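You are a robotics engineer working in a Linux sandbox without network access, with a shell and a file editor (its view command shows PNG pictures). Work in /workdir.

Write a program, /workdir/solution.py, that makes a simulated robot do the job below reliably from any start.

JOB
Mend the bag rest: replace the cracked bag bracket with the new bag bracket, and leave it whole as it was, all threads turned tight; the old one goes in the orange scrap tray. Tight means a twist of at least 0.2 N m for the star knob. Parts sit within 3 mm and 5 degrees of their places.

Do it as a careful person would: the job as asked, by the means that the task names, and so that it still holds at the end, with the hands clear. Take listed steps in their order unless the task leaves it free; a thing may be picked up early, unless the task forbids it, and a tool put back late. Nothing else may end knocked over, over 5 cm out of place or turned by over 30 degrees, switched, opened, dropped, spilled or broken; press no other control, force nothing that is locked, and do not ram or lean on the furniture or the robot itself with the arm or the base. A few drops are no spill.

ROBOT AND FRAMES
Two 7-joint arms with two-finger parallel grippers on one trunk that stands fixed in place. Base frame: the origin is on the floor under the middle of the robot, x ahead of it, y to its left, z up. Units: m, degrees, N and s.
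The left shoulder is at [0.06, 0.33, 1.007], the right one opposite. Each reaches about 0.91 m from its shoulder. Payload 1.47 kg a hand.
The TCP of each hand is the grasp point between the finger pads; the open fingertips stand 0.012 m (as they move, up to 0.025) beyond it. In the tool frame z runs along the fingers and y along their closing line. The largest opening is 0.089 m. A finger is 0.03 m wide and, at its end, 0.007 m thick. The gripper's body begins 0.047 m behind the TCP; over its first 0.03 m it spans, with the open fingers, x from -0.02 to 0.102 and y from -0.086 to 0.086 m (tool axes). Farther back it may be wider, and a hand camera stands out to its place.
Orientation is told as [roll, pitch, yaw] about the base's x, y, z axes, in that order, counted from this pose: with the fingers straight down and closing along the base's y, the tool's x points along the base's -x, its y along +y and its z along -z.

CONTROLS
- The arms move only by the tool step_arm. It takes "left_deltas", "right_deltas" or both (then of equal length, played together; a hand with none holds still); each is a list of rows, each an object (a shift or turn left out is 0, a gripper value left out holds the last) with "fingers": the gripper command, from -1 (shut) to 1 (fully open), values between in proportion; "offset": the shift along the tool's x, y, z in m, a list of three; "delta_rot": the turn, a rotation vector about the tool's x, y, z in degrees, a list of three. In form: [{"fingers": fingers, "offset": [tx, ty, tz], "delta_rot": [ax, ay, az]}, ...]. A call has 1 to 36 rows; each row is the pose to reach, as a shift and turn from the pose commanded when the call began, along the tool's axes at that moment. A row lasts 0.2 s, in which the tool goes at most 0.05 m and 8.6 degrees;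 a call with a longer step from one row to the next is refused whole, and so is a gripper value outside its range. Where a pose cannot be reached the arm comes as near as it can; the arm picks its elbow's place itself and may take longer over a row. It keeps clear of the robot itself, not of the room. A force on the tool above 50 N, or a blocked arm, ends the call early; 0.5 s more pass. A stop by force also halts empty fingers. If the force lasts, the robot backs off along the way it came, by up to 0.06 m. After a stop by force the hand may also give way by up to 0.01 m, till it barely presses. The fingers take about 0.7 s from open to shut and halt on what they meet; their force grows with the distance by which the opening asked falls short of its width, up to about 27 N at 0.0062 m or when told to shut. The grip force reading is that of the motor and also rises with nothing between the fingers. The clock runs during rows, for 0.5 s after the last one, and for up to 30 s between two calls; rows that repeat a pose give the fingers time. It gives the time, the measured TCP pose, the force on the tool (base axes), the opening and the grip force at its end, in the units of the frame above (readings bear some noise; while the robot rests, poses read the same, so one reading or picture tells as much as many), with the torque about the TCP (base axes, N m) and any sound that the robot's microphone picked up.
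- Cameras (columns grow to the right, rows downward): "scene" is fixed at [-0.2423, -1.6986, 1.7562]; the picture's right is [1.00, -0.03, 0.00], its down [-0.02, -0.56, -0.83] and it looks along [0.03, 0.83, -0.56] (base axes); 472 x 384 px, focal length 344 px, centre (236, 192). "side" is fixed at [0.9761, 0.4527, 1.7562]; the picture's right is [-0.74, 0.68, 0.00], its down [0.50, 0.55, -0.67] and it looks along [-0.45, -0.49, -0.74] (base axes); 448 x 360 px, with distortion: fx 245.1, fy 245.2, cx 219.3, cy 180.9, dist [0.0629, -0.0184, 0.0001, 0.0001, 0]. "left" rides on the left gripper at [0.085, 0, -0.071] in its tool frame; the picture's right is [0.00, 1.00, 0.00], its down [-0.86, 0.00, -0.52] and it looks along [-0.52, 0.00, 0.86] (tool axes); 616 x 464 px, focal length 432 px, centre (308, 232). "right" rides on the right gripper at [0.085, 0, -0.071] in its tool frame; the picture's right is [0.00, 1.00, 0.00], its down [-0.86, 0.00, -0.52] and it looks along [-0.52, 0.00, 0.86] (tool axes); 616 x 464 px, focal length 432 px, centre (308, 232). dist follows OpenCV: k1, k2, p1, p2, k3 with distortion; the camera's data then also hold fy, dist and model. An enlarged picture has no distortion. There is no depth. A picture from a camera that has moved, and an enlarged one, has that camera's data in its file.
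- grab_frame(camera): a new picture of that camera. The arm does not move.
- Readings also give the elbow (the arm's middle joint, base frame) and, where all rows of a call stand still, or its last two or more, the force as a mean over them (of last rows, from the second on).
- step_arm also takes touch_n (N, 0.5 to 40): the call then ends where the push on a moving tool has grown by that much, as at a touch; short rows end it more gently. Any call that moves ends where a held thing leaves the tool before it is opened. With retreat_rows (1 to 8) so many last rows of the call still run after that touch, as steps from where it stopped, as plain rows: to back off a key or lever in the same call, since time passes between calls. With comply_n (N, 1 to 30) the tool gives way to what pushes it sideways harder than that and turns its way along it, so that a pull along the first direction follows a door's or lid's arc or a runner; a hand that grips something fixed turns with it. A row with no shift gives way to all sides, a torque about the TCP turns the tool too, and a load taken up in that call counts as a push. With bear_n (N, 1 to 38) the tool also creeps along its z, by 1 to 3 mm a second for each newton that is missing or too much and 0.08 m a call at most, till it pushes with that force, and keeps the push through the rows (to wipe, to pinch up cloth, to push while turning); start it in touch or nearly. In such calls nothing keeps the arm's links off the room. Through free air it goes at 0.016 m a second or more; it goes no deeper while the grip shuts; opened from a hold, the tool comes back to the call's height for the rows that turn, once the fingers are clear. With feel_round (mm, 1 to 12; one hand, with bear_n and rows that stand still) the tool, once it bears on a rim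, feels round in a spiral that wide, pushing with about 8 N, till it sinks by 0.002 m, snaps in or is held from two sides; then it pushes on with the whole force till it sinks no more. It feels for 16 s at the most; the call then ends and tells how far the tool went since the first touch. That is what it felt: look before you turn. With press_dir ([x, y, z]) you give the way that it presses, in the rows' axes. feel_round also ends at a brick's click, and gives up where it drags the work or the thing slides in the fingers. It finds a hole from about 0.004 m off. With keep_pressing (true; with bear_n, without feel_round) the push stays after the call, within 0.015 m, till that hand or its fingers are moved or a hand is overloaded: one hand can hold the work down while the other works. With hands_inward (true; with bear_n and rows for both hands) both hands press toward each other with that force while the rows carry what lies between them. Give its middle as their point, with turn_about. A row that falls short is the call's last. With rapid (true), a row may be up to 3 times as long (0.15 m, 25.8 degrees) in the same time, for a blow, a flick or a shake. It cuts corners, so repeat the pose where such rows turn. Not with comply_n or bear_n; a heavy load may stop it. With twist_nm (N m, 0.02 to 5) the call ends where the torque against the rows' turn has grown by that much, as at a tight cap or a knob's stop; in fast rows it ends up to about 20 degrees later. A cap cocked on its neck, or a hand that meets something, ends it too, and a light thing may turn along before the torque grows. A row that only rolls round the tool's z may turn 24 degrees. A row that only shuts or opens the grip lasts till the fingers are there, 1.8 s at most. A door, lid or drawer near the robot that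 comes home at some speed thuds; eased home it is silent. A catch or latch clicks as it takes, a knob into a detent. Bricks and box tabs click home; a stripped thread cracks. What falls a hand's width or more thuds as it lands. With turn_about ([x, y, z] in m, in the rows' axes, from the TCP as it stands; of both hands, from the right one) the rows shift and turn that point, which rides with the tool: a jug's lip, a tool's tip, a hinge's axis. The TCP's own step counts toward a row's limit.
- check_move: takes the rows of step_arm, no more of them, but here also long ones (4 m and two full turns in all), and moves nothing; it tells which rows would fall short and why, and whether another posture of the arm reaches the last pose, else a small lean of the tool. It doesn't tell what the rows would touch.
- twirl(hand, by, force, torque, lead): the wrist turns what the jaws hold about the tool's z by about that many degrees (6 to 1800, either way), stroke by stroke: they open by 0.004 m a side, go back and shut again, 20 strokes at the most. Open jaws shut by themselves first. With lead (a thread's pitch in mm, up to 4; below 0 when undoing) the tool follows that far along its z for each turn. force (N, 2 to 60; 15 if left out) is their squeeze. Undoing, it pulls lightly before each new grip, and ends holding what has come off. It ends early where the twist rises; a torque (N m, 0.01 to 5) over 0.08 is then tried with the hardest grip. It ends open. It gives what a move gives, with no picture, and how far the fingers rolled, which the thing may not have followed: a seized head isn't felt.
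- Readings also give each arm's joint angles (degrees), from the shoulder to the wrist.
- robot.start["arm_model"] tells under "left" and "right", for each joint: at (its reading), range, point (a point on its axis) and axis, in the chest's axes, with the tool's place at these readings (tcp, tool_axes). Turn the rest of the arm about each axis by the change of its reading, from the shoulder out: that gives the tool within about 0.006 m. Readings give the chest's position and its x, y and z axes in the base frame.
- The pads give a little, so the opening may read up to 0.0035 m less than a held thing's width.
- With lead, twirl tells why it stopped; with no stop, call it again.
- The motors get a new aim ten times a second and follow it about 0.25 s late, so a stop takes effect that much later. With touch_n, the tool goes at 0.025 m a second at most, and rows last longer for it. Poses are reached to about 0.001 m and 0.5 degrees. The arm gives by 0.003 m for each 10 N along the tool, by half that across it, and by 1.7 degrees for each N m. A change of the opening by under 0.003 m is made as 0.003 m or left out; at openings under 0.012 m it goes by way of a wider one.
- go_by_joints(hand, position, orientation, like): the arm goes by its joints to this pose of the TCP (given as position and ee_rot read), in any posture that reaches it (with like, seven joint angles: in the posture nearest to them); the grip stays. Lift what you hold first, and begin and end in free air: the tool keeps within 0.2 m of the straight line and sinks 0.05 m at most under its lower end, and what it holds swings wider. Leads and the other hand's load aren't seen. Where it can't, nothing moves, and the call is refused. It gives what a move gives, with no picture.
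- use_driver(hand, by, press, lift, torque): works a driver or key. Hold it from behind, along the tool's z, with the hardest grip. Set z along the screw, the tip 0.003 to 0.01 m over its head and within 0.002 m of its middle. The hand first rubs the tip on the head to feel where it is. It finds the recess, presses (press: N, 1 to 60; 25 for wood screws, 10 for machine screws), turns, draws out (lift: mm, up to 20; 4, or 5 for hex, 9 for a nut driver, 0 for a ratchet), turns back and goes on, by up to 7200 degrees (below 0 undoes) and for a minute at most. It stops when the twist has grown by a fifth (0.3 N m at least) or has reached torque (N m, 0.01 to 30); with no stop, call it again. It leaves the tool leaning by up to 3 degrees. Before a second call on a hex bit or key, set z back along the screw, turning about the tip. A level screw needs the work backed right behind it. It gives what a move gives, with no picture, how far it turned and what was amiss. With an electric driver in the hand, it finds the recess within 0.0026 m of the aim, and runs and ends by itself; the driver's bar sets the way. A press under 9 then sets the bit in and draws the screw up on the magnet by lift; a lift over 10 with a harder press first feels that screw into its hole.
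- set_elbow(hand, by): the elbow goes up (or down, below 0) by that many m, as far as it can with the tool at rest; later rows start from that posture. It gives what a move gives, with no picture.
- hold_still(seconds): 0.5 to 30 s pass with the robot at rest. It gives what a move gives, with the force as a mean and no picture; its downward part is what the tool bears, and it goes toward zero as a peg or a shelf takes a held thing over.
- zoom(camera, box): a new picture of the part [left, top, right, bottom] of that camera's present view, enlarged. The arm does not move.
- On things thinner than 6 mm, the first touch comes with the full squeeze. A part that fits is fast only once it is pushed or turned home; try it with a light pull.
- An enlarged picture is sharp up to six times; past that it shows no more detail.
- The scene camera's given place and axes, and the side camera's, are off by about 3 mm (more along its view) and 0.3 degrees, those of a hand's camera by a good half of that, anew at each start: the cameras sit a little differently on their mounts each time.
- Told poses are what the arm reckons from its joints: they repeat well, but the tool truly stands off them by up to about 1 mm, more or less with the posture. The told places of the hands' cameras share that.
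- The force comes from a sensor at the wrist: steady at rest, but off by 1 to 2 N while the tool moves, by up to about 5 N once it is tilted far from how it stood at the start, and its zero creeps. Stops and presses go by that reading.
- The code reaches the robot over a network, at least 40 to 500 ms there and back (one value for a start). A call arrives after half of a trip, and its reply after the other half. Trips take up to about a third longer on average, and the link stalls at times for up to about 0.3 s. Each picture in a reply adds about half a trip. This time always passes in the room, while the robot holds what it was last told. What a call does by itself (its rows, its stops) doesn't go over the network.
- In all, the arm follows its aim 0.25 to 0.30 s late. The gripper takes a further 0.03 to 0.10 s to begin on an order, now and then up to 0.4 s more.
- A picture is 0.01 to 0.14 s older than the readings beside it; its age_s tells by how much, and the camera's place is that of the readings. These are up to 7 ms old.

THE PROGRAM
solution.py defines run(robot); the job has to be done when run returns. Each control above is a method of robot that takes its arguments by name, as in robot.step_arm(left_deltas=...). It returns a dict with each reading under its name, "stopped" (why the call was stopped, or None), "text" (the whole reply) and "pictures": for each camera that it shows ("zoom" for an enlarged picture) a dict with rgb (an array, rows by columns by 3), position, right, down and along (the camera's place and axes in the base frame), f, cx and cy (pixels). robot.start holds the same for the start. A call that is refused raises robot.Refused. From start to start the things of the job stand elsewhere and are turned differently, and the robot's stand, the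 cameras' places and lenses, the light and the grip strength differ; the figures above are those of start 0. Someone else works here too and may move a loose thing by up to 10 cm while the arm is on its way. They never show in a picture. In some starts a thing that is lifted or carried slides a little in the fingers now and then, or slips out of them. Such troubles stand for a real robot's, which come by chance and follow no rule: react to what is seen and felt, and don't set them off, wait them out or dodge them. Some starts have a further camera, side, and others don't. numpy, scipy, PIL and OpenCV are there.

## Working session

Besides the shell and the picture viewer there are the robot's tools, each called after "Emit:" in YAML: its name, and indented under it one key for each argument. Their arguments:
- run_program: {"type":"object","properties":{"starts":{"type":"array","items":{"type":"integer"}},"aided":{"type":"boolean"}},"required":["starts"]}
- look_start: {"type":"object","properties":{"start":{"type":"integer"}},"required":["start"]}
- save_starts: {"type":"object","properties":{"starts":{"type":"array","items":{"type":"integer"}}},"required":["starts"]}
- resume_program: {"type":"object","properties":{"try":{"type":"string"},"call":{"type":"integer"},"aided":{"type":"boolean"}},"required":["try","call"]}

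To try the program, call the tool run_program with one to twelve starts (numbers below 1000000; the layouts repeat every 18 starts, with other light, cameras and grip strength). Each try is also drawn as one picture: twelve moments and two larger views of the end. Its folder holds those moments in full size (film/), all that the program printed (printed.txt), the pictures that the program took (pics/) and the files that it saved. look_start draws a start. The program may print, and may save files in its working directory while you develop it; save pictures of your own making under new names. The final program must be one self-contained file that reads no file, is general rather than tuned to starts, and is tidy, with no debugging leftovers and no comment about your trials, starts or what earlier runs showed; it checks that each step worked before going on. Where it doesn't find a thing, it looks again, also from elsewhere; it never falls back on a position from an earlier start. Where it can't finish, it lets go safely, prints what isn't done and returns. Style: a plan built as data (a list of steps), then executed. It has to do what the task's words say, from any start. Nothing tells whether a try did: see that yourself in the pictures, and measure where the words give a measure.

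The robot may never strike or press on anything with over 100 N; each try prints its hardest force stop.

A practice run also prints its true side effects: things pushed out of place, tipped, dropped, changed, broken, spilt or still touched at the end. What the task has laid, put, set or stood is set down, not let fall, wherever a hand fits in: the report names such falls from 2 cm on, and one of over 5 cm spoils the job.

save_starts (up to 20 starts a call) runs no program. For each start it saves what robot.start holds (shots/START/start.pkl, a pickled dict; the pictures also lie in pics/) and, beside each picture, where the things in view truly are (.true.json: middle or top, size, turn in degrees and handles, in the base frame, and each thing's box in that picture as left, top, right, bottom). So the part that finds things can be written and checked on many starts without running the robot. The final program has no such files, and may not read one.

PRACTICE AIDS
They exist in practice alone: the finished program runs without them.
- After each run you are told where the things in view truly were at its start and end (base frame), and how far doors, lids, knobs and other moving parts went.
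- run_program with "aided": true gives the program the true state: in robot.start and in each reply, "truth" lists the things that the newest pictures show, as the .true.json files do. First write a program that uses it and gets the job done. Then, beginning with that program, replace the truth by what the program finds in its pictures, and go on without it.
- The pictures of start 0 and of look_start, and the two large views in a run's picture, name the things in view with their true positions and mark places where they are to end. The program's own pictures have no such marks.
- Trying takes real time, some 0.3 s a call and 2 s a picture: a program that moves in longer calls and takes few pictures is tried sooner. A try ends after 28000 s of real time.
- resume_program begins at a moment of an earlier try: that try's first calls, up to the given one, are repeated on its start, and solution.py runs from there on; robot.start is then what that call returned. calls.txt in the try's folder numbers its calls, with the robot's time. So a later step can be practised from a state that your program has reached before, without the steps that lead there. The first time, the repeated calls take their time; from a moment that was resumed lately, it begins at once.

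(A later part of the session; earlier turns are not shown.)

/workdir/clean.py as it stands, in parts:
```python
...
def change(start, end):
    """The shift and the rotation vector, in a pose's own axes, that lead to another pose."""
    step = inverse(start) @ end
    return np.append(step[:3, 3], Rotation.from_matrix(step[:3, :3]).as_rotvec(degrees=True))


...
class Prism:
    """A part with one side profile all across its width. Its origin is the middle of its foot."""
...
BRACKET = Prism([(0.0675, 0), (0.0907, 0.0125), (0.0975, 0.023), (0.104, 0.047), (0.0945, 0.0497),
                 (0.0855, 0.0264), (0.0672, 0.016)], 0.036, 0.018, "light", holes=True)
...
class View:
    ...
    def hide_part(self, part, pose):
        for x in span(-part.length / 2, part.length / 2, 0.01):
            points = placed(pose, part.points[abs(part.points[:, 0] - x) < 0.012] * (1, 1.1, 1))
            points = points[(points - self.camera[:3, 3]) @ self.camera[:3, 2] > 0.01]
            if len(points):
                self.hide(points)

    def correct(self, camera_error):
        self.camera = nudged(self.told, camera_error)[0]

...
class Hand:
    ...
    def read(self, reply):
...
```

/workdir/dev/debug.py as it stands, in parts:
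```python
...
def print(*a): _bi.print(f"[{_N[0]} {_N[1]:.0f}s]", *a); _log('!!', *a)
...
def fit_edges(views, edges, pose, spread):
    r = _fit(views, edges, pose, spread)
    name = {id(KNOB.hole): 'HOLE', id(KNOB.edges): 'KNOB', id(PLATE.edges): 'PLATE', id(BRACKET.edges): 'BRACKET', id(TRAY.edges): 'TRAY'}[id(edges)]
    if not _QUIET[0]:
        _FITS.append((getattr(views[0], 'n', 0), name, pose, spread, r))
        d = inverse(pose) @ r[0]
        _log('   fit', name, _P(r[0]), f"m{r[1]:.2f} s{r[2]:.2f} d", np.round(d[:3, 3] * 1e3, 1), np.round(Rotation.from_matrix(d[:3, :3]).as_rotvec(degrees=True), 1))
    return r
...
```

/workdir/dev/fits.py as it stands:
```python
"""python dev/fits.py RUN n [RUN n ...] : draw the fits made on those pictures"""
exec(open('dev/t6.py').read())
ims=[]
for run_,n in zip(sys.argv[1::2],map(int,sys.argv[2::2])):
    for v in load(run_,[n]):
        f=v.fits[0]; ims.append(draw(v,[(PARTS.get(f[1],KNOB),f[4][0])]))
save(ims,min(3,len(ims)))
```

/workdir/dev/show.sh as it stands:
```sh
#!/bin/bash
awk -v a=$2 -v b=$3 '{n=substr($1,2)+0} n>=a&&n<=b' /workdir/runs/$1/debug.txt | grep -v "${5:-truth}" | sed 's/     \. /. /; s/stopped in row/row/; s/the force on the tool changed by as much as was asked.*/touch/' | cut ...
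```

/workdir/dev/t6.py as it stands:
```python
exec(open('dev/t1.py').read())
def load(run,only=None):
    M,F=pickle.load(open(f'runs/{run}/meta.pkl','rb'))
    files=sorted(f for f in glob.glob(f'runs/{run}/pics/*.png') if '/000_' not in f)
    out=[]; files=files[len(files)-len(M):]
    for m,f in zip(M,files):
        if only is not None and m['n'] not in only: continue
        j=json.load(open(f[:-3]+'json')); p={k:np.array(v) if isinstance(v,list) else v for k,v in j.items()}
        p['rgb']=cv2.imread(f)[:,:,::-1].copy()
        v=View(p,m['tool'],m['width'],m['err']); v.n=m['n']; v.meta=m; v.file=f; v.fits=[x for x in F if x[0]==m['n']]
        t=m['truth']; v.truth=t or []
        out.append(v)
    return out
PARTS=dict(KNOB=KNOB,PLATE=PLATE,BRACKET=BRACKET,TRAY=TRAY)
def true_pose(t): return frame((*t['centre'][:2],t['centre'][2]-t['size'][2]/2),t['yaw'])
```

Emit:
run_program:
  starts: [74,75,77,81,82,84]
  aided: true

```text
start 74: the program ran to its end; ended at 702 s after 280 calls; force stops 0; side effects: none; picture: runs/027_start74/film.png
truly, at the start (base frame, m): new bag bracket middle [0.692, -0.284, 0.765], turned -178.0 degrees; clamp plate middle [0.68, -0.075, 0.802], turned -90.0 degrees; star knob middle [0.68, -0.041, 0.815], turned -90.0 degrees; star knob middle [0.68, -0.109, 0.815], turned -90.0 degrees; cracked bag bracket middle [0.68, -0.075, 0.807], turned -90.0 degrees; scrap top [0.689, 0.139, 0.744], turned 9.0 degrees
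truly, at the end (base frame, m): new bag bracket middle [0.68, -0.075, 0.807], turned -90.0 degrees; clamp plate middle [0.68, -0.075, 0.802], turned -90.0 degrees; star knob middle [0.68, -0.041, 0.815], turned -129.0 degrees; star knob middle [0.68, -0.109, 0.815], turned -94.0 degrees; cracked bag bracket middle [0.69, 0.139, 0.769], turned 9.0 degrees; scrap top [0.689, 0.139, 0.744], turned 9.0 degrees; reducing bush middle [0.57, 0.375, 0.749], turned -90.0 degrees; green plug middle [0.547, -0.454, 0.746], turned 0.0 degrees; paper blotter middle [0.585, 0.46, 0.758], turned -90.0 degrees; green grinding wheel middle [0.65, 0.285, 0.78], turned -90.0 degrees; brass hand nut middle [0.645, 0.388, 0.748], turned -90.0 degrees; blotter rest middle [0.585, 0.505, 0.751], turned -90.0 degrees; round wooden prop middle [0.65, 0.285, 0.755], turned -90.0 degrees; red plug middle [0.635, -0.439, 0.746], turned 0.0 degrees; blue plug middle [0.679, -0.434, 0.746], turned 0.0 degrees
[279 697s] Done: the new bracket is fitted, both knobs are tight and the cracked bracket is in the tray.
[280 702s] cpu 20

start 75: the program ran to its end; ended at 632 s after 278 calls; force stops 0; side effects: none; picture: runs/027_start75/film.png
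truly, at the start (base frame, m): new bag bracket middle [0.579, -0.096, 0.765], turned 103.0 degrees; clamp plate middle [0.68, -0.025, 0.802], turned -90.0 degrees; star knob middle [0.68, 0.009, 0.815], turned -90.0 degrees; star knob middle [0.68, -0.059, 0.815], turned -90.0 degrees; cracked bag bracket middle [0.68, -0.025, 0.807], turned -90.0 degrees; scrap top [0.657, 0.181, 0.744], turned 17.0 degrees; orange scrap tray middle [0.657, 0.181, 0.755], turned 17.0 degrees; green grinding wheel middle [0.65, 0.335, 0.78], turned -90.0 degrees; green plug middle [0.547, -0.404, 0.746], turned 0.0 degrees; round wooden prop middle [0.65, 0.335, 0.755], turned -90.0 degrees; yellow plug middle [0.597, -0.41, 0.746], turned 180.0 degrees; red plug middle [0.635, -0.389, 0.746], turned 0.0 degrees; reducing bush middle [0.57, 0.425, 0.749], turned -90.0 degrees
truly, at the end (base frame, m): new bag bracket middle [0.68, -0.025, 0.807], turned 90.0 degrees; clamp plate middle [0.68, -0.024, 0.802], turned -90.0 degrees; star knob middle [0.68, 0.009, 0.815], turned -101.0 degrees; star knob middle [0.68, -0.059, 0.815], turned -125.0 degrees; cracked bag bracket middle [0.658, 0.182, 0.769], turned 17.0 degrees; scrap top [0.657, 0.181, 0.744], turned 17.0 degrees; green plug middle [0.547, -0.404, 0.746], turned 0.0 degrees; reducing bush middle [0.57, 0.425, 0.749], turned -90.0 degrees; yellow plug middle [0.597, -0.41, 0.746], turned 180.0 degrees; green grinding wheel middle [0.65, 0.335, 0.78], turned -90.0 degrees; paper blotter middle [0.585, 0.51, 0.758], turned -90.0 degrees; red plug middle [0.635, -0.389, 0.746], turned 0.0 degrees; round wooden prop middle [0.65, 0.335, 0.755], turned -90.0 degrees; brass hand nut middle [0.645, 0.438, 0.748], turned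 -90.0 degrees; blue plug middle [0.679, -0.384, 0.746], turned 0.0 degrees; blotter rest middle [0.585, 0.555, 0.751], turned -90.0 degrees
[277 626s] Done: the new bracket is fitted, both knobs are tight and the cracked bracket is in the tray.
[278 632s] cpu 16

start 77: the program ran to its end; ended at 4001 s after 870 calls; force stops 0; side effects: dk red lead a was pushed out of place; picture: runs/027_start77/film.png
truly, at the start (base frame, m): new bag bracket middle [0.621, -0.288, 0.765], turned -35.0 degrees; clamp plate middle [0.68, -0.075, 0.802], turned -90.0 degrees; star knob middle [0.68, -0.109, 0.815], turned -90.0 degrees; cracked bag bracket middle [0.68, -0.075, 0.807], turned -90.0 degrees; scrap top [0.681, 0.121, 0.744], turned 5.0 degrees; green grinding wheel middle [0.65, 0.285, 0.78], turned -90.0 degrees; round wooden prop middle [0.65, 0.285, 0.755], turned -90.0 degrees; reducing bush middle [0.57, 0.375, 0.749], turned -90.0 degrees; orange scrap tray middle [0.681, 0.121, 0.755], turned 5.0 degrees; green plug middle [0.547, -0.454, 0.746], turned 0.0 degrees; brass hand nut middle [0.645, 0.388, 0.748], turned -90.0 degrees; paper blotter middle [0.585, 0.46, 0.758], turned -90.0 degrees; yellow plug middle [0.596, -0.46, 0.746], turned 180.0 degrees; red plug middle [0.635, -0.439, 0.746], turned 0.0 degrees
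truly, at the end (base frame, m): new bag bracket middle [0.621, -0.288, 0.765], turned -35.0 degrees; clamp plate middle [0.724, -0.242, 0.744], turned -180.0 degrees; star knob middle [0.583, -0.144, 0.749], turned -111.0 degrees; cracked bag bracket middle [0.562, -0.388, 0.765], turned -11.0 degrees; scrap top [0.681, 0.121, 0.744], turned 5.0 degrees; green plug middle [0.547, -0.454, 0.746], turned 0.0 degrees; paper blotter middle [0.585, 0.46, 0.758], turned -90.0 degrees; green grinding wheel middle [0.65, 0.285, 0.78], turned -90.0 degrees; yellow plug middle [0.596, -0.46, 0.746], turned 180.0 degrees; blotter rest middle [0.585, 0.505, 0.751], turned -90.0 degrees; round wooden prop middle [0.65, 0.285, 0.755], turned -90.0 degrees; paper blotter middle [0.585, 0.55, 0.758], turned -90.0 degrees; blue plug middle [0.681, -0.434, 0.746], turned 15.0 degrees; red plug middle [0.677, -0.471, 0.746], turned -163.0 degrees
[134 328s] Trouble (lay the cracked bracket in the scrap tray): the scrap tray is not to be seen
[136 330s] Trouble (let go safely): this grip does not bring the cracked bracket to the bench
[138 332s] Trouble (let go safely): this grip does not bring the cracked bracket to the bench
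[140 335s] Trouble (let go safely): this grip does not bring the cracked bracket to the bench
[288 1090s] Trouble (lay the cracked bracket in the scrap tray): the cracked bracket does not stay in one place
[429 1804s] Trouble (lay the cracked bracket in the scrap tray): the cracked bracket does not stay in one place
[575 2521s] Trouble (lay the cracked bracket in the scrap tray): the cracked bracket does not stay in one place
[720 3240s] Trouble (lay the cracked bracket in the scrap tray): the cracked bracket does not stay in one place
[865 3957s] Trouble (lay the cracked bracket in the scrap tray): the cracked bracket does not stay in one place
[867 3989s] Not done: lay the cracked bracket in the scrap tray; fit the new bracket; put the clamp plate back; screw the first knob tight; screw the second knob tight
[870 4001s] cpu 2538

start 81: the program ran to its end; ended at 644 s after 264 calls; force stops 0; side effects: none; picture: runs/027_start81/film.png
truly, at the start (base frame, m): new bag bracket middle [0.624, -0.158, 0.765], turned -99.0 degrees; clamp plate middle [0.73, -0.125, 0.802], turned -90.0 degrees; star knob middle [0.73, -0.091, 0.815], turned -90.0 degrees; star knob middle [0.73, -0.159, 0.815], turned -90.0 degrees; cracked bag bracket middle [0.73, -0.125, 0.807], turned -90.0 degrees; scrap top [0.704, 0.092, 0.744], turned -6.0 degrees; green grinding wheel middle [0.7, 0.235, 0.78], turned -90.0 degrees; orange scrap tray middle [0.704, 0.092, 0.755], turned -6.0 degrees; reducing bush middle [0.62, 0.325, 0.749], turned -90.0 degrees; round wooden prop middle [0.7, 0.235, 0.755], turned -90.0 degrees; green plug middle [0.597, -0.504, 0.746], turned 0.0 degrees; yellow plug middle [0.646, -0.511, 0.746], turned 180.0 degrees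; brass hand nut middle [0.695, 0.338, 0.748], turned -90.0 degrees
truly, at the end (base frame, m): new bag bracket middle [0.73, -0.125, 0.807], turned -90.0 degrees; clamp plate middle [0.73, -0.125, 0.802], turned -90.0 degrees; star knob middle [0.73, -0.091, 0.815], turned -156.0 degrees; star knob middle [0.73, -0.159, 0.815], turned -175.0 degrees; cracked bag bracket middle [0.735, 0.089, 0.769], turned 174.0 degrees; scrap top [0.713, 0.092, 0.744], turned -6.0 degrees; reducing bush middle [0.62, 0.325, 0.749], turned -90.0 degrees; paper blotter middle [0.635, 0.41, 0.758], turned -90.0 degrees; green plug middle [0.597, -0.504, 0.746], turned 0.0 degrees; blotter rest middle [0.635, 0.455, 0.751], turned -90.0 degrees; green grinding wheel middle [0.7, 0.235, 0.78], turned -90.0 degrees; brass hand nut middle [0.695, 0.338, 0.748], turned -90.0 degrees; round wooden prop middle [0.7, 0.235, 0.755], turned -90.0 degrees
[103 258s] Trouble (lay the cracked bracket in the scrap tray): the cracked bracket stops short of the tray's floor
[105 261s] Trouble (let go safely): this grip does not bring the cracked bracket to the bench
[107 263s] Trouble (let go safely): this grip does not bring the cracked bracket to the bench
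[109 265s] Trouble (let go safely): this grip does not bring the cracked bracket to the bench
[263 638s] Done: the new bracket is fitted, both knobs are tight and the cracked bracket is in the tray.
[264 644s] cpu 48

start 82: the program ran to its end; ended at 835 s after 320 calls; force stops 0; side effects: none; picture: runs/027_start82/film.png
truly, at the start (base frame, m): new bag bracket middle [0.665, -0.306, 0.765], turned 10.0 degrees; clamp plate middle [0.68, -0.075, 0.802], turned -90.0 degrees; star knob middle [0.68, -0.041, 0.815], turned -90.0 degrees; star knob middle [0.68, -0.109, 0.815], turned -90.0 degrees; cracked bag bracket middle [0.68, -0.075, 0.807], turned -90.0 degrees; scrap top [0.713, 0.123, 0.744], turned -6.0 degrees; green grinding wheel middle [0.65, 0.285, 0.78], turned -90.0 degrees; green plug middle [0.547, -0.454, 0.746], turned 0.0 degrees; round wooden prop middle [0.65, 0.285, 0.755], turned -90.0 degrees; orange scrap tray middle [0.713, 0.123, 0.755], turned -6.0 degrees; yellow plug middle [0.596, -0.46, 0.746], turned 180.0 degrees; reducing bush middle [0.57, 0.375, 0.749], turned -90.0 degrees; red plug middle [0.635, -0.439, 0.746], turned 0.0 degrees
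truly, at the end (base frame, m): new bag bracket middle [0.681, -0.075, 0.807], turned 90.0 degrees; clamp plate middle [0.681, -0.075, 0.802], turned -90.0 degrees; star knob middle [0.68, -0.041, 0.815], turned -129.0 degrees; star knob middle [0.68, -0.109, 0.815], turned -90.0 degrees; cracked bag bracket middle [0.714, 0.122, 0.769], turned 173.0 degrees; scrap top [0.713, 0.123, 0.744], turned -6.0 degrees; reducing bush middle [0.567, 0.381, 0.749], turned -88.0 degrees; green plug middle [0.547, -0.454, 0.746], turned 0.0 degrees; paper blotter middle [0.585, 0.46, 0.758], turned -90.0 degrees; green grinding wheel middle [0.651, 0.285, 0.78], turned -90.0 degrees; brass hand nut middle [0.645, 0.388, 0.748], turned -90.0 degrees; blotter rest middle [0.585, 0.505, 0.751], turned -90.0 degrees; round wooden prop middle [0.651, 0.285, 0.755], turned -90.0 degrees; red plug middle [0.635, -0.439, 0.746], turned 0.0 degrees; paper blotter middle [0.585, 0.55, 0.758], turned -90.0 degrees; blue plug middle [0.679, -0.434, 0.746], turned 0.0 degrees
[134 352s] Trouble (lay the cracked bracket in the scrap tray): the scrap tray is not to be seen
[137 356s] Trouble (let go safely): it found no way there; nothing moved
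[140 358s] Trouble (let go safely): it found no way there; nothing moved
[143 361s] Trouble (let go safely): it found no way there; nothing moved
[319 830s] Done: the new bracket is fitted, both knobs are tight and the cracked bracket is in the tray.
[320 835s] cpu 62

start 84: the program ran to its end; ended at 1022 s after 365 calls; force stops 0; side effects: bb old on the floor; picture: runs/027_start84/film.png
truly, at the start (base frame, m): new bag bracket middle [0.575, -0.097, 0.765], turned -74.0 degrees; clamp plate middle [0.68, -0.025, 0.802], turned -90.0 degrees; star knob middle [0.68, 0.009, 0.815], turned -90.0 degrees; star knob middle [0.68, -0.059, 0.815], turned -90.0 degrees; cracked bag bracket middle [0.68, -0.025, 0.807], turned -90.0 degrees; scrap top [0.669, 0.162, 0.744], turned -8.0 degrees; green plug middle [0.547, -0.404, 0.746], turned 0.0 degrees; yellow plug middle [0.597, -0.41, 0.746], turned 180.0 degrees; red plug middle [0.635, -0.389, 0.746], turned 0.0 degrees
truly, at the end (base frame, m): new bag bracket middle [0.575, -0.097, 0.765], turned -74.0 degrees; clamp plate middle [0.664, -0.223, 0.744], turned -120.0 degrees; star knob middle [0.743, -0.213, 0.749], turned -111.0 degrees; star knob middle [0.583, 0.066, 0.749], turned -77.0 degrees; cracked bag bracket middle [-0.205, 0.426, 0.018], turned -41.0 degrees; scrap top [0.669, 0.162, 0.744], turned -8.0 degrees; green plug middle [0.547, -0.404, 0.746], turned 0.0 degrees; reducing bush middle [0.57, 0.425, 0.749], turned -90.0 degrees; green grinding wheel middle [0.65, 0.335, 0.78], turned -90.0 degrees; yellow plug middle [0.597, -0.41, 0.746], turned 180.0 degrees; paper blotter middle [0.585, 0.51, 0.758], turned -90.0 degrees; red plug middle [0.635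, -0.389, 0.746], turned 0.0 degrees; round wooden prop middle [0.65, 0.335, 0.755], turned -90.0 degrees; brass hand nut middle [0.645, 0.438, 0.748], turned -90.0 degrees; blue plug middle [0.679, -0.384, 0.746], turned 0.0 degrees; blotter rest middle [0.585, 0.555, 0.751], turned -90.0 degrees
[136 344s] Trouble (lay the cracked bracket in the scrap tray): the scrap tray is not to be seen
[137 346s] Trouble (let go safely): this grip does not bring the cracked bracket to the bench
[138 347s] Trouble (let go safely): this grip does not bring the cracked bracket to the bench
[139 348s] Trouble (let go safely): this grip does not bring the cracked bracket to the bench
[188 501s] Trouble (lay the cracked bracket in the scrap tray): the cracked bracket is not to be seen
[231 629s] Trouble (lay the cracked bracket in the scrap tray): the cracked bracket is not to be seen
[274 758s] Trouble (lay the cracked bracket in the scrap tray): the cracked bracket is not to be seen
[318 887s] Trouble (lay the cracked bracket in the scrap tray): the cracked bracket is not to be seen
[362 1017s] Trouble (lay the cracked bracket in the scrap tray): the cracked bracket is not to be seen
[364 1019s] Not done: lay the cracked bracket in the scrap tray; fit the new bracket; put the clamp plate back; screw the first knob tight; screw the second knob tight
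[365 1022s] cpu 244
```

```bash
cd /workdir && for s in 74 75 77 81 82 84; do echo "--- $s"; n=$(grep "FAKED MOVE scrap" runs/027_start$s/debug.txt | sed 's/^\[\([0-9]*\).*/\1/'); dev/show.sh 027_start$s $n $((n+44)) 170 | grep "FAKED\|fit TRAY\|search\|< sight\|!!\|< lower" | grep -v "let go safely" | cut -c1-120 | head -22; done; dev/show.sh 027_start84 136 146 170
```

```text
--- 74
[100 284s] FAKED MOVE scrap tray (0.6883,0.1384,0.7382 y8.7 t0.0) (0.7062,0.1601,0.7382 y33.6 t0.0)
[114 319s]    fit TRAY (0.7075,0.1589,0.7382 y35.5 t0.0) m0.02 s0.23 d [ 0.5 -1.7  0. ] [0.  0.  1.9]
[117 329s]    fit TRAY (0.7048,0.1619,0.7382 y21.3 t0.0) m0.25 s0.11 d [-0.1  2.3  0. ] [  0.    0.  -12.3]
[117 329s]    search 1 266 0.3s ['(0.6586,0.1343,0.7382 y8.9 t0.0) m0.83 s0.22', '(0.7270,0.1447,0.7382 y-171.6 t0.0) m0
[117 329s]  < sight scrap tray _ -> None
[119 334s]    fit TRAY (0.6894,0.1392,0.7382 y8.6 t0.0) m0.58 s0.68 d [-25.6  -8.1   0. ] [  0.   0. -25.]
[119 334s]  < sight scrap tray _ -> (0.6894,0.1392,0.7382 y8.6 t0.0)
[122 339s]    fit TRAY (0.6910,0.1387,0.7382 y8.7 t0.0) m0.83 s0.25 d [ 1.5 -0.7  0. ] [0.  0.  0.1]
[125 348s]  < lower left (0.6910,0.1388,0.7423 y-171.3 t0.2) -> 0.0006
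[133 368s]  < sight new bracket _ -> (0.6914,-0.2822,0.7382 y2.2 t0.0)
--- 75
[104 260s] FAKED MOVE scrap tray (0.6570,0.1809,0.7387 y16.9 t0.0) (0.6878,0.1750,0.7387 y12.7 t0.0)
[120 292s]    fit TRAY (0.6883,0.1745,0.7387 y14.8 t0.0) m0.10 s0.21 d [ 0.4 -0.6  0. ] [0.  0.  2.1]
[123 300s]    fit TRAY (0.6856,0.1897,0.7387 y17.2 t0.0) m0.82 s0.17 d [ 1.  14.8  0. ] [0.  0.  4.4]
[123 300s]    search 1 133 0.4s ['(0.6904,0.1912,0.7387 y17.5 t0.0) m0.81 s0.18', '(0.6141,0.1676,0.7387 y-162.9 t0.0) m
[123 300s]  < sight scrap tray _ -> None
[125 305s]    fit TRAY (0.6606,0.1713,0.7387 y10.0 t0.0) m0.29 s0.63 d [-27.4   2.3   0. ] [ 0.   0.  -2.7]
[125 305s]    search 1 1102 0.5s ['(0.6569,0.1824,0.7387 y16.5 t0.0) m0.54 s0.63', '(0.6570,0.1824,0.7387 y16.6 t0.0) m0
[125 305s]  < sight scrap tray _ -> (0.6569,0.1824,0.7387 y16.5 t0.0)
[128 310s]    fit TRAY (0.6583,0.1813,0.7387 y16.9 t0.0) m0.81 s0.21 d [ 0.9 -1.5  0. ] [0.  0.  0.4]
[131 318s]  < lower left (0.6583,0.1812,0.7427 y-163.1 t0.1) -> 0.0003
[134 320s] FAKED MOVE new bracket (0.5778,-0.0952,0.7387 y103.6 t0.0) (0.5878,-0.1129,0.7387 y101.2 t0.0)
[139 334s]  < sight new bracket _ -> (0.5781,-0.0959,0.7387 y103.5 t0.0)
[141 336s]  < sight new bracket _ -> (0.5781,-0.0960,0.7387 y103.5 t0.0)
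--- 77
[102 257s] FAKED MOVE scrap tray (0.6817,0.1220,0.7375 y5.5 t0.0) (0.6950,0.1029,0.7375 y2.6 t0.0)
[116 281s]    fit TRAY (0.6945,0.1032,0.7375 y4.7 t0.0) m0.11 s0.22 d [-0.5  0.3  0. ] [0.  0.  2.1]
[119 290s]    fit TRAY (0.6790,0.1181,0.7375 y5.2 t0.0) m0.73 s0.29 d [-15.2  15.9   0. ] [0.  0.  2.5]
[119 290s]    search 1 703 0.5s ['(0.6226,0.1131,0.7375 y5.2 t0.0) m0.81 s0.22', '(0.6788,0.1182,0.7375 y5.2 t0.0) m0.74
[119 290s]  < sight scrap tray _ -> None
[121 295s]    fit TRAY (0.6958,0.1037,0.7375 y3.0 t0.0) m0.00 s0.11 d [0.8 0.7 0. ] [0.  0.  0.3]
[121 295s]    search 1 570 0.5s ['(0.6792,0.1196,0.7375 y5.8 t0.0) m0.82 s0.27', '(0.7303,0.1248,0.7375 y5.5 t0.0) m0.83
[121 295s]  < sight scrap tray _ -> None
[123 300s]    fit TRAY (0.6800,0.1176,0.7375 y4.9 t0.0) m0.75 s0.23 d [-14.3  15.4   0. ] [0.  0.  2.2]
[123 300s]    search 1 1026 0.5s ['(0.6800,0.1177,0.7375 y4.9 t0.0) m0.75 s0.23', '(0.6800,0.1177,0.7375 y4.9 t0.0) m0.7
[123 300s]  < sight scrap tray _ -> None
[125 305s]    fit TRAY (0.6786,0.1201,0.7375 y6.3 t0.0) m0.51 s0.48 d [-15.6  18.    0. ] [0.  0.  3.7]
[125 305s]    search 1 760 0.5s ['(0.6100,0.0357,0.7375 y94.3 t0.0) m0.61 s0.33', '(0.6785,0.1202,0.7375 y6.4 t0.0) m0.5
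[125 305s]  < sight scrap tray _ -> None
[128 317s]    fit TRAY (0.6748,0.1043,0.7375 y5.7 t0.0) m0.39 s0.68 d [-20.1   2.4   0. ] [0. 0. 3.]
[128 317s]    search 1 1311 0.5s ['(0.6729,0.1211,0.7375 y4.9 t0.0) m0.47 s0.61', '(0.6730,0.1211,0.7375 y4.9 t0.0) m0.4
[128 317s]  < sight scrap tray _ -> None
[130 320s]    fit TRAY (0.6926,0.1092,0.7375 y10.0 t0.0) m0.00 s0.00 d [-2.   6.5  0. ] [0.  0.  7.3]
[130 320s]    search 1 0 0.0s []
[130 320s]  < sight scrap tray _ -> None
[132 324s]    fit TRAY (0.6745,0.1122,0.7375 y9.6 t0.0) m0.34 s0.89 d [-20.   10.2   0. ] [0.  0.  6.9]
[132 324s]    search 1 1729 0.4s ['(0.6717,0.1189,0.7375 y4.0 t0.0) m0.39 s0.82', '(0.6719,0.1192,0.7375 y-176.1 t0.0) m
--- 81
[89 229s] FAKED MOVE scrap tray (0.7029,0.0924,0.7372 y174.8 t0.0) (0.7403,0.0845,0.7372 y166.9 t0.0)
[98 249s]    fit TRAY (0.7412,0.0880,0.7372 y174.4 t0.0) m0.67 s0.25 d [-0.1 -3.6  0. ] [0.  0.  7.5]
[102 256s]  < lower right (0.7352,0.0886,0.7413 y-5.6 t0.3) -> 0.0085
[103 258s] !! Trouble (lay the cracked bracket in the scrap tray): the cracked bracket stops short of the tray's floor
[123 300s]    search 4 111179 14.0s ['(0.7338,0.0895,0.7412 y174.1 t0.7) m0.67 s0.73', '(0.6654,0.0966,0.7448 y173.8 t6.
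[123 300s]  < sight_fallen cracked bracket _ _ -> (0.7338,0.0895,0.7411 y174.1 t0.7)
[127 340s]  < sight new bracket _ -> (0.6233,-0.1570,0.7372 y81.6 t0.0)
--- 82
[103 270s] FAKED MOVE scrap tray (0.7124,0.1229,0.7384 y173.4 t0.0) (0.7310,0.1439,0.7384 y-173.1 t0.0)
[116 301s]    fit TRAY (0.7312,0.1429,0.7384 y-170.3 t0.0) m0.04 s0.23 d [-0.1  1.   0. ] [0.  0.  2.9]
[119 310s]    fit TRAY (0.7339,0.1437,0.7384 y-170.3 t0.0) m0.22 s0.11 d [-2.9  0.6  0. ] [0.  0.  2.9]
[119 310s]    search 1 437 0.5s ['(0.7116,0.1233,0.7384 y-6.5 t0.0) m0.83 s0.28', '(0.7120,0.1232,0.7384 y-6.5 t0.0) m0.
[119 310s]  < sight scrap tray _ -> None
[121 315s]    fit TRAY (0.7130,0.1228,0.7384 y173.1 t0.0) m0.68 s0.46 d [20.3 18.9  0. ] [  0.    0.  -13.8]
[121 315s]    search 1 855 0.6s ['(0.7129,0.1225,0.7384 y173.1 t0.0) m0.68 s0.46', '(0.7935,0.1127,0.7384 y173.6 t0.0) m
[121 315s]  < sight scrap tray _ -> None
[123 321s]    fit TRAY (0.7240,0.1473,0.7384 y-173.8 t0.0) m0.30 s0.23 d [ 6.5 -4.2  0. ] [ 0.   0.  -0.7]
[123 321s]    search 1 855 0.6s ['(0.7133,0.1222,0.7384 y174.1 t0.0) m0.66 s0.33', '(0.7133,0.1222,0.7384 y-5.9 t0.0) m0
[123 321s]  < sight scrap tray _ -> None
[125 326s]    fit TRAY (0.7137,0.1230,0.7384 y172.6 t0.0) m0.69 s0.34 d [19.6 18.7  0. ] [  0.    0.  -14.3]
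[125 326s]    search 1 722 0.5s ['(0.7137,0.1230,0.7384 y-7.5 t0.0) m0.69 s0.34', '(0.7137,0.1230,0.7384 y172.5 t0.0) m0
[125 326s]  < sight scrap tray _ -> None
[128 339s]    fit TRAY (0.7310,0.1439,0.7384 y-173.1 t0.0) m0.00 s0.00 d [-0.  0.  0.] [ 0.  0. -0.]
[128 339s]    search 1 19 0.1s ['(0.6970,0.1233,0.7384 y-0.0 t0.0) m0.00 s0.00']
[128 339s]  < sight scrap tray _ -> None
[130 342s]    fit TRAY (0.7302,0.1405,0.7384 y-175.3 t0.0) m0.10 s0.23 d [1.1 3.3 0. ] [ 0.   0.  -2.2]
[130 342s]    search 1 969 0.5s ['(0.7148,0.1233,0.7384 y173.1 t0.0) m0.74 s0.36', '(0.7149,0.1233,0.7384 y173.1 t0.0) m
[130 342s]  < sight scrap tray _ -> None
[132 346s]    fit TRAY (0.7310,0.1439,0.7384 y-173.1 t0.0) m0.00 s0.00 d [-0.  0.  0.] [ 0.  0. -0.]
[132 346s]    search 1 38 0.1s ['(0.6136,0.1233,0.7384 y-0.0 t0.0) m0.00 s0.00']
--- 84
[104 263s] FAKED MOVE scrap tray (0.6701,0.1628,0.7384 y171.9 t0.0) (0.6569,0.1881,0.7384 y174.2 t0.0)
[118 297s]    fit TRAY (0.6571,0.1825,0.7384 y171.9 t0.0) m0.15 s0.21 d [-0.7  5.6  0. ] [ 0.   0.  -2.2]
[120 304s]    fit TRAY (0.6516,0.1813,0.7384 y-176.5 t0.0) m0.22 s0.16 d [4.6 7.4 0. ] [0.  0.  9.3]
[120 304s]    search 1 513 0.5s ['(0.6691,0.1625,0.7384 y171.8 t0.0) m0.80 s0.27', '(0.6691,0.1625,0.7384 y171.9 t0.0) m
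[120 304s]  < sight scrap tray _ -> None
[122 310s]    fit TRAY (0.6559,0.1657,0.7384 y171.6 t0.0) m0.38 s0.48 d [-1.2 22.5  0. ] [ 0.   0.  -2.6]
[122 310s]    search 1 874 0.5s ['(0.6693,0.1640,0.7384 y171.6 t0.0) m0.66 s0.44', '(0.7534,0.1512,0.7384 y172.4 t0.0) m
[122 310s]  < sight scrap tray _ -> None
[124 315s]    fit TRAY (0.6679,0.1635,0.7384 y173.1 t0.0) m0.66 s0.37 d [-13.4  23.4   0. ] [ 0.   0.  -1.1]
[124 315s]    search 1 741 0.6s ['(0.7524,0.2288,0.7384 y82.2 t0.0) m0.74 s0.32', '(0.7535,0.2287,0.7384 y81.5 t0.0) m0.
[124 315s]  < sight scrap tray _ -> None
[126 320s]    fit TRAY (0.6714,0.1706,0.7384 y166.3 t0.0) m0.43 s0.28 d [-16.2  15.9   0. ] [ 0.   0.  -7.9]
[126 320s]    search 1 513 0.6s ['(0.5829,0.1757,0.7384 y171.3 t0.0) m0.54 s0.16', '(0.5335,0.1833,0.7384 y171.3 t0.0) m
[126 320s]  < sight scrap tray _ -> None
[130 333s]    fit TRAY (0.6568,0.1818,0.7384 y179.7 t0.0) m0.00 s0.00 d [-0.5  6.3  0. ] [0.  0.  5.6]
[130 333s]    search 1 0 0.0s []
[130 333s]  < sight scrap tray _ -> None
[132 336s]    fit TRAY (0.6571,0.1918,0.7384 y178.1 t0.0) m0.00 s0.00 d [ 0.2 -3.6  0. ] [0. 0. 4.]
[132 336s]    search 1 608 0.4s ['(0.6679,0.1636,0.7384 y-7.9 t0.0) m0.83 s0.35', '(0.6681,0.1636,0.7384 y172.1 t0.0) m0
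[132 336s]  < sight scrap tray _ -> None
[134 340s]    fit TRAY (0.6573,0.1845,0.7384 y178.3 t0.0) m0.00 s0.00 d [-0.7  3.6  0. ] [0.  0.  4.1]
[134 340s]    search 1 19 0.1s ['(0.6134,0.1573,0.7384 y-0.0 t0.0) m0.00 s0.00']
[136 344s]    fit TRAY (0.6681,0.1646,0.7384 y171.3 t0.0) m0.49 s1.00 d [-13.5  22.3   0. ] [ 0.   0.  -2.9]
[136 344s]    search 1 1710 0.4s ['(0.6682,0.1645,0.7384 y171.3 t0.0) m0.49 s1.00', '(0.6683,0.1645,0.7384 y171.3 t0.0) m0.49 s1.00', '(0.6682,0.1645,0.7384 y171.3 t0.0) 
[136 344s]  < sight scrap tray _ -> None
[136 344s] !! Trouble (lay the cracked bracket in the scrap tray): the scrap tray is not to be seen
[136 344s] == let go safely
[137 346s] . l hold 0 {'seconds': 0.5} [0.5497, 0.3409, 1.1105] [-0.1, 0.1, 6.2] F [0.1, -0.1, -0.9] Tz 0.02 w 0.036 g 28 j 7,3,-9,90,1,87,-175  
[137 346s] !! Trouble (let go safely): this grip does not bring the cracked bracket to the bench
[137 346s] == let go safely
[138 347s] . l hold 0 {'seconds': 0.5} [0.5497, 0.3409, 1.1105] [-0.1, 0.1, 6.2] F [0.1, -0.1, -1.2] Tz 0.02 w 0.036 g 28 j 7,3,-9,90,1,87,-175  
[138 347s] !! Trouble (let go safely): this grip does not bring the cracked bracket to the bench
[138 347s] == let go safely
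[139 348s] . l hold 0 {'seconds': 0.5} [0.5497, 0.3408, 1.1105] [-0.1, 0.1, 6.2] F [0.0, 0.1, -1.0] Tz 0.01 w 0.036 g 27 j 7,3,-9,90,1,87,-175  
[139 348s] !! Trouble (let go safely): this grip does not bring the cracked bracket to the bench
[139 348s] == let go safely
[140 356s] . l step 36 {'touch_n': 3} [0.5502, 0.3415, 0.9663] [-0.1, 0.1, 6.2] F [0.0, 0.0, -0.9] Tz 0.03 w 0.036 g 28 j 6,4,-8,112,1,64,-176  
[141 364s] . l step 36 {'touch_n': 3} [0.55, 0.341, 0.8229] [-0.2, 0.1, 6.1] F [0.2, 0.0, -1.1] Tz 0.03 w 0.036 g 28 j 2,16,-3,123,2,42,-176  
[142 366s] . l step 16 {'touch_n': 3} [0.5503, 0.341, 0.8116] [-0.3, 0.0, 6.1] F [-0.1, 0.3, 0.6] Tz 0.02 w 0.036 g 28 j 1,17,-2,123,2,40,-176 STOP row 5 (left hand): tou
[143 367s] . l hold 0 {'seconds': 0.5} [0.5503, 0.341, 0.8116] [-0.3, 0.0, 6.1] F [-0.2, 0.1, 0.4] Tz 0.01 w 0.036 g 28 j 1,17,-2,123,2,40,-176  
[144 368s] . l step 1  [0.5503, 0.3409, 0.8116] [0.2, 0.0, 6.1] F [0.1, -0.1, 0.0] Tz 0.02 w 0.0473 g 0 j 1,17,-2,123,1,40,-176  
[145 370s] . l step 5  [0.5497, 0.3412, 0.887] [0.3, 0.0, 6.1] F [0.4, 0.3, 0.0] Tz 0.02 w 0.0473 g 0 j 1,9,-2,120,0,51,-175  heard: thud
[146 373s] . l step 13  [0.4196, 0.3495, 1.0495] [0.1, -0.2, 33.2] F [0.5, 0.3, 0.0] Tz 0.01 w 0.0473 g 0 j -1,-23,-2,126,-1,77,-149  heard: thud
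[146 373s] == lay the cracked bracket in the scrap tray
```

```bash
cd /workdir && OMP_NUM_THREADS=1 timeout 100 python dev/fits.py 027_start81 98 027_start74 122 026_start37 105 027_start84 136 027_start77 132 027_start77 128; for d in runs/026_* runs/027_*; do echo -n "$d "; grep -B1 -m3 "< sight scrap tray" $d/debug.txt | grep -o "search 1 [0-9]* [0-9.]*s \['([^)]*) m[0-9.]* s[0-9.]*" | sed 's/.*) m/m/' | head -3| tr '\n' ';'; grep -m2 "fit TRAY" $d/debug.txt | grep -o "m0.* d" | tr '\n' ' '; echo; done
```

```text
runs/026_start22 m0.71 s1.00;m0.71 s1.00 d m0.50 s0.45 d 
runs/026_start33 m0.64 s1.00;m0.70 s1.00 d m0.53 s0.32 d 
runs/026_start37 m0.63 s1.00;m0.64 s1.00 d m0.45 s0.56 d 
runs/026_start43 m0.63 s1.00;m0.63 s1.00 d m0.48 s0.18 d 
runs/026_start47 m0.65 s1.00;m0.67 s1.00 d m0.60 s0.20 d 
runs/026_start55 m0.64 s1.00;m0.64 s1.00 d m0.44 s0.51 d 
runs/026_start70 m0.63 s1.00;m0.68 s1.00 d m0.48 s0.45 d 
runs/026_start71 m0.62 s1.00;m0.66 s1.00 d m0.48 s0.59 d 
runs/026_start72 m0.67 s1.00;m0.67 s1.00 d m0.48 s0.44 d 
runs/026_start73 m0.63 s1.00;m0.62 s1.00 d m0.39 s0.54 d 
runs/027_start74 m0.57 s1.00;m0.83 s0.22;m0.66 s1.00 d m0.59 s0.27 d 
runs/027_start75 m0.65 s1.00;m0.81 s0.18;m0.54 s0.63;m0.74 s1.00 d m0.44 s0.50 d 
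runs/027_start77 m0.66 s1.00;m0.81 s0.22;m0.82 s0.27;m0.68 s1.00 d m0.42 s0.61 d 
runs/027_start81 m0.64 s1.00;m0.64 s1.00 d m0.50 s0.53 d 
runs/027_start82 m0.65 s1.00;m0.83 s0.28;m0.68 s0.46;m0.65 s1.00 d m0.43 s0.45 d 
runs/027_start84 m0.69 s1.00;m0.80 s0.27;m0.66 s0.44;m0.70 s1.00 d m0.47 s0.43 d 
```

View /tmp/m.png

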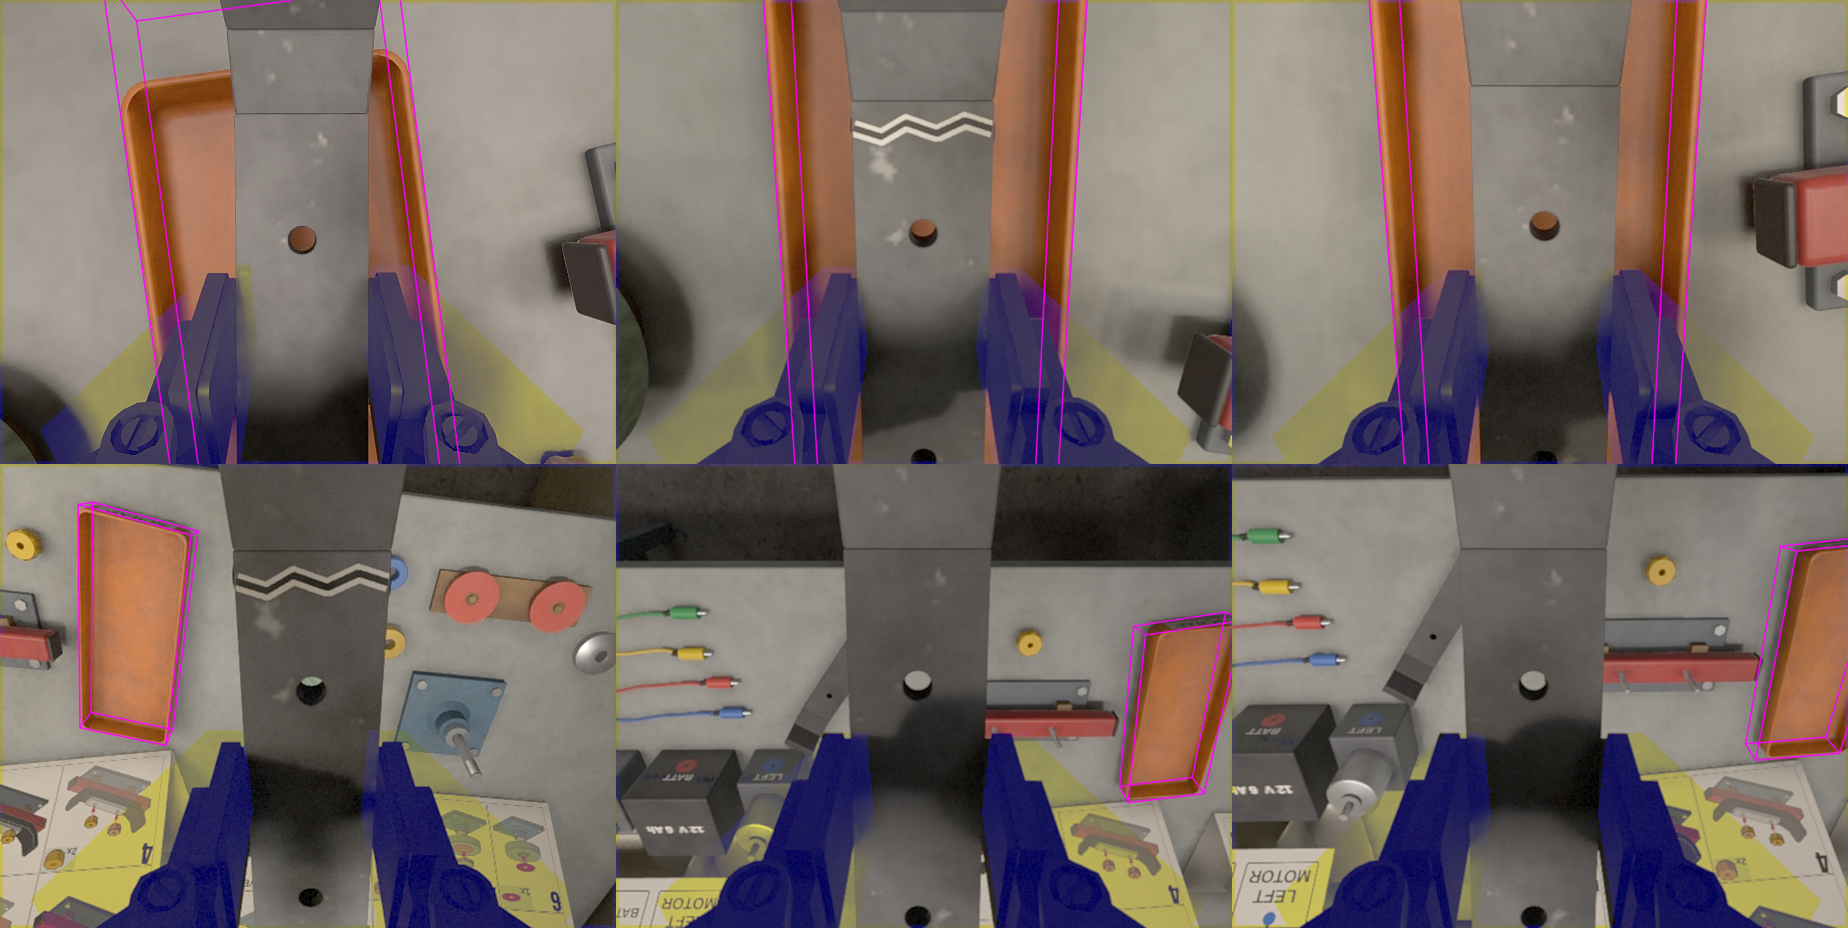

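```bash
cd /workdir && cat > dev/tray.py <<'EOF'
exec(open('dev/t6.py').read())
T={i:Prism([(0.123, 0), (0.125, 0.030)], 0.100, 0.025, "orange", inner=i) for i in (0,0.3,1)}
res={i:[] for i in T}
for r in sorted(glob.glob('runs/02[67]_*')):
    r=r[5:]; M,F=pickle.load(open(f'runs/{r}/meta.pkl','rb'))
    ns=sorted({x[0] for x in F if x[1]=='TRAY'}); ns=sorted(set([m['n'] for m in M[:2]]+ns))[:9]
    tr=[t for m in M[:6] for t in m['truth'] or [] if t['name']=='orange scrap tray'][0]
    for v in load(r,ns):
        if v.meta['load']: 
            if v.meta['tool'][2,3]>0.9: continue
            v.hide_part(BRACKET,v.meta['tool']@v.meta['held'])
        else: v.correct([m['err'] for m in M if m['side']==v.meta['side']][-1])
        g=true_pose(tr); g[2,3]=0.739
        for i,t in T.items():
            p,m,s=fit_edges([v],t.edges,g,(0.003,0.003,0,0,0,2)); d=change(g,p)
            res[i].append((bool(v.meta['load']),m,s,d[0]*1e3,d[1]*1e3,d[5]))
for i in T:
    a=np.array(res[i])
    for nm,sel in (('free full',(a[:,0]==0)&(a[:,2]>0.8)),('free part',(a[:,0]==0)&(a[:,2]>0.4)&(a[:,2]<=0.8)),('load',a[:,0]==1)):
        b=a[sel]; print(i,nm,len(b),'m',np.round(np.percentile(b[:,1],[0,10,50,100]),2),'s',np.round(np.percentile(b[:,2],[0,50]),2),'rms',np.round(np.sqrt((b[:,3:]**2).mean(0)),1))
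EOF
OMP_NUM_THREADS=1 timeout 500 python dev/tray.py
```

```text
0 free full 16 m [0.61 0.67 0.72 0.78] s [1. 1.] rms [2.2 1.2 0.4]
0 free part 10 m [0.58 0.62 0.69 0.76] s [0.41 0.47] rms [3.8 2.5 0.5]
0 load 18 m [0.49 0.69 0.81 0.83] s [0.14 0.24] rms [2.2 0.9 0.4]
0.3 free full 16 m [0.61 0.65 0.69 0.75] s [1. 1.] rms [1.9 1.2 0.4]
0.3 free part 11 m [0.5  0.54 0.59 0.65] s [0.42 0.47] rms [3.5 2.8 0.5]
0.3 load 18 m [0.49 0.69 0.81 0.83] s [0.14 0.24] rms [2.2 0.9 0.4]
1 free full 16 m [0.62 0.63 0.67 0.73] s [1. 1.] rms [1.8 1.2 0.4]
1 free part 12 m [0.39 0.42 0.47 0.5 ] s [0.43 0.5 ] rms [3.2 2.7 0.6]
1 load 18 m [0.49 0.69 0.81 0.83] s [0.14 0.24] rms [2.2 0.9 0.4]
```

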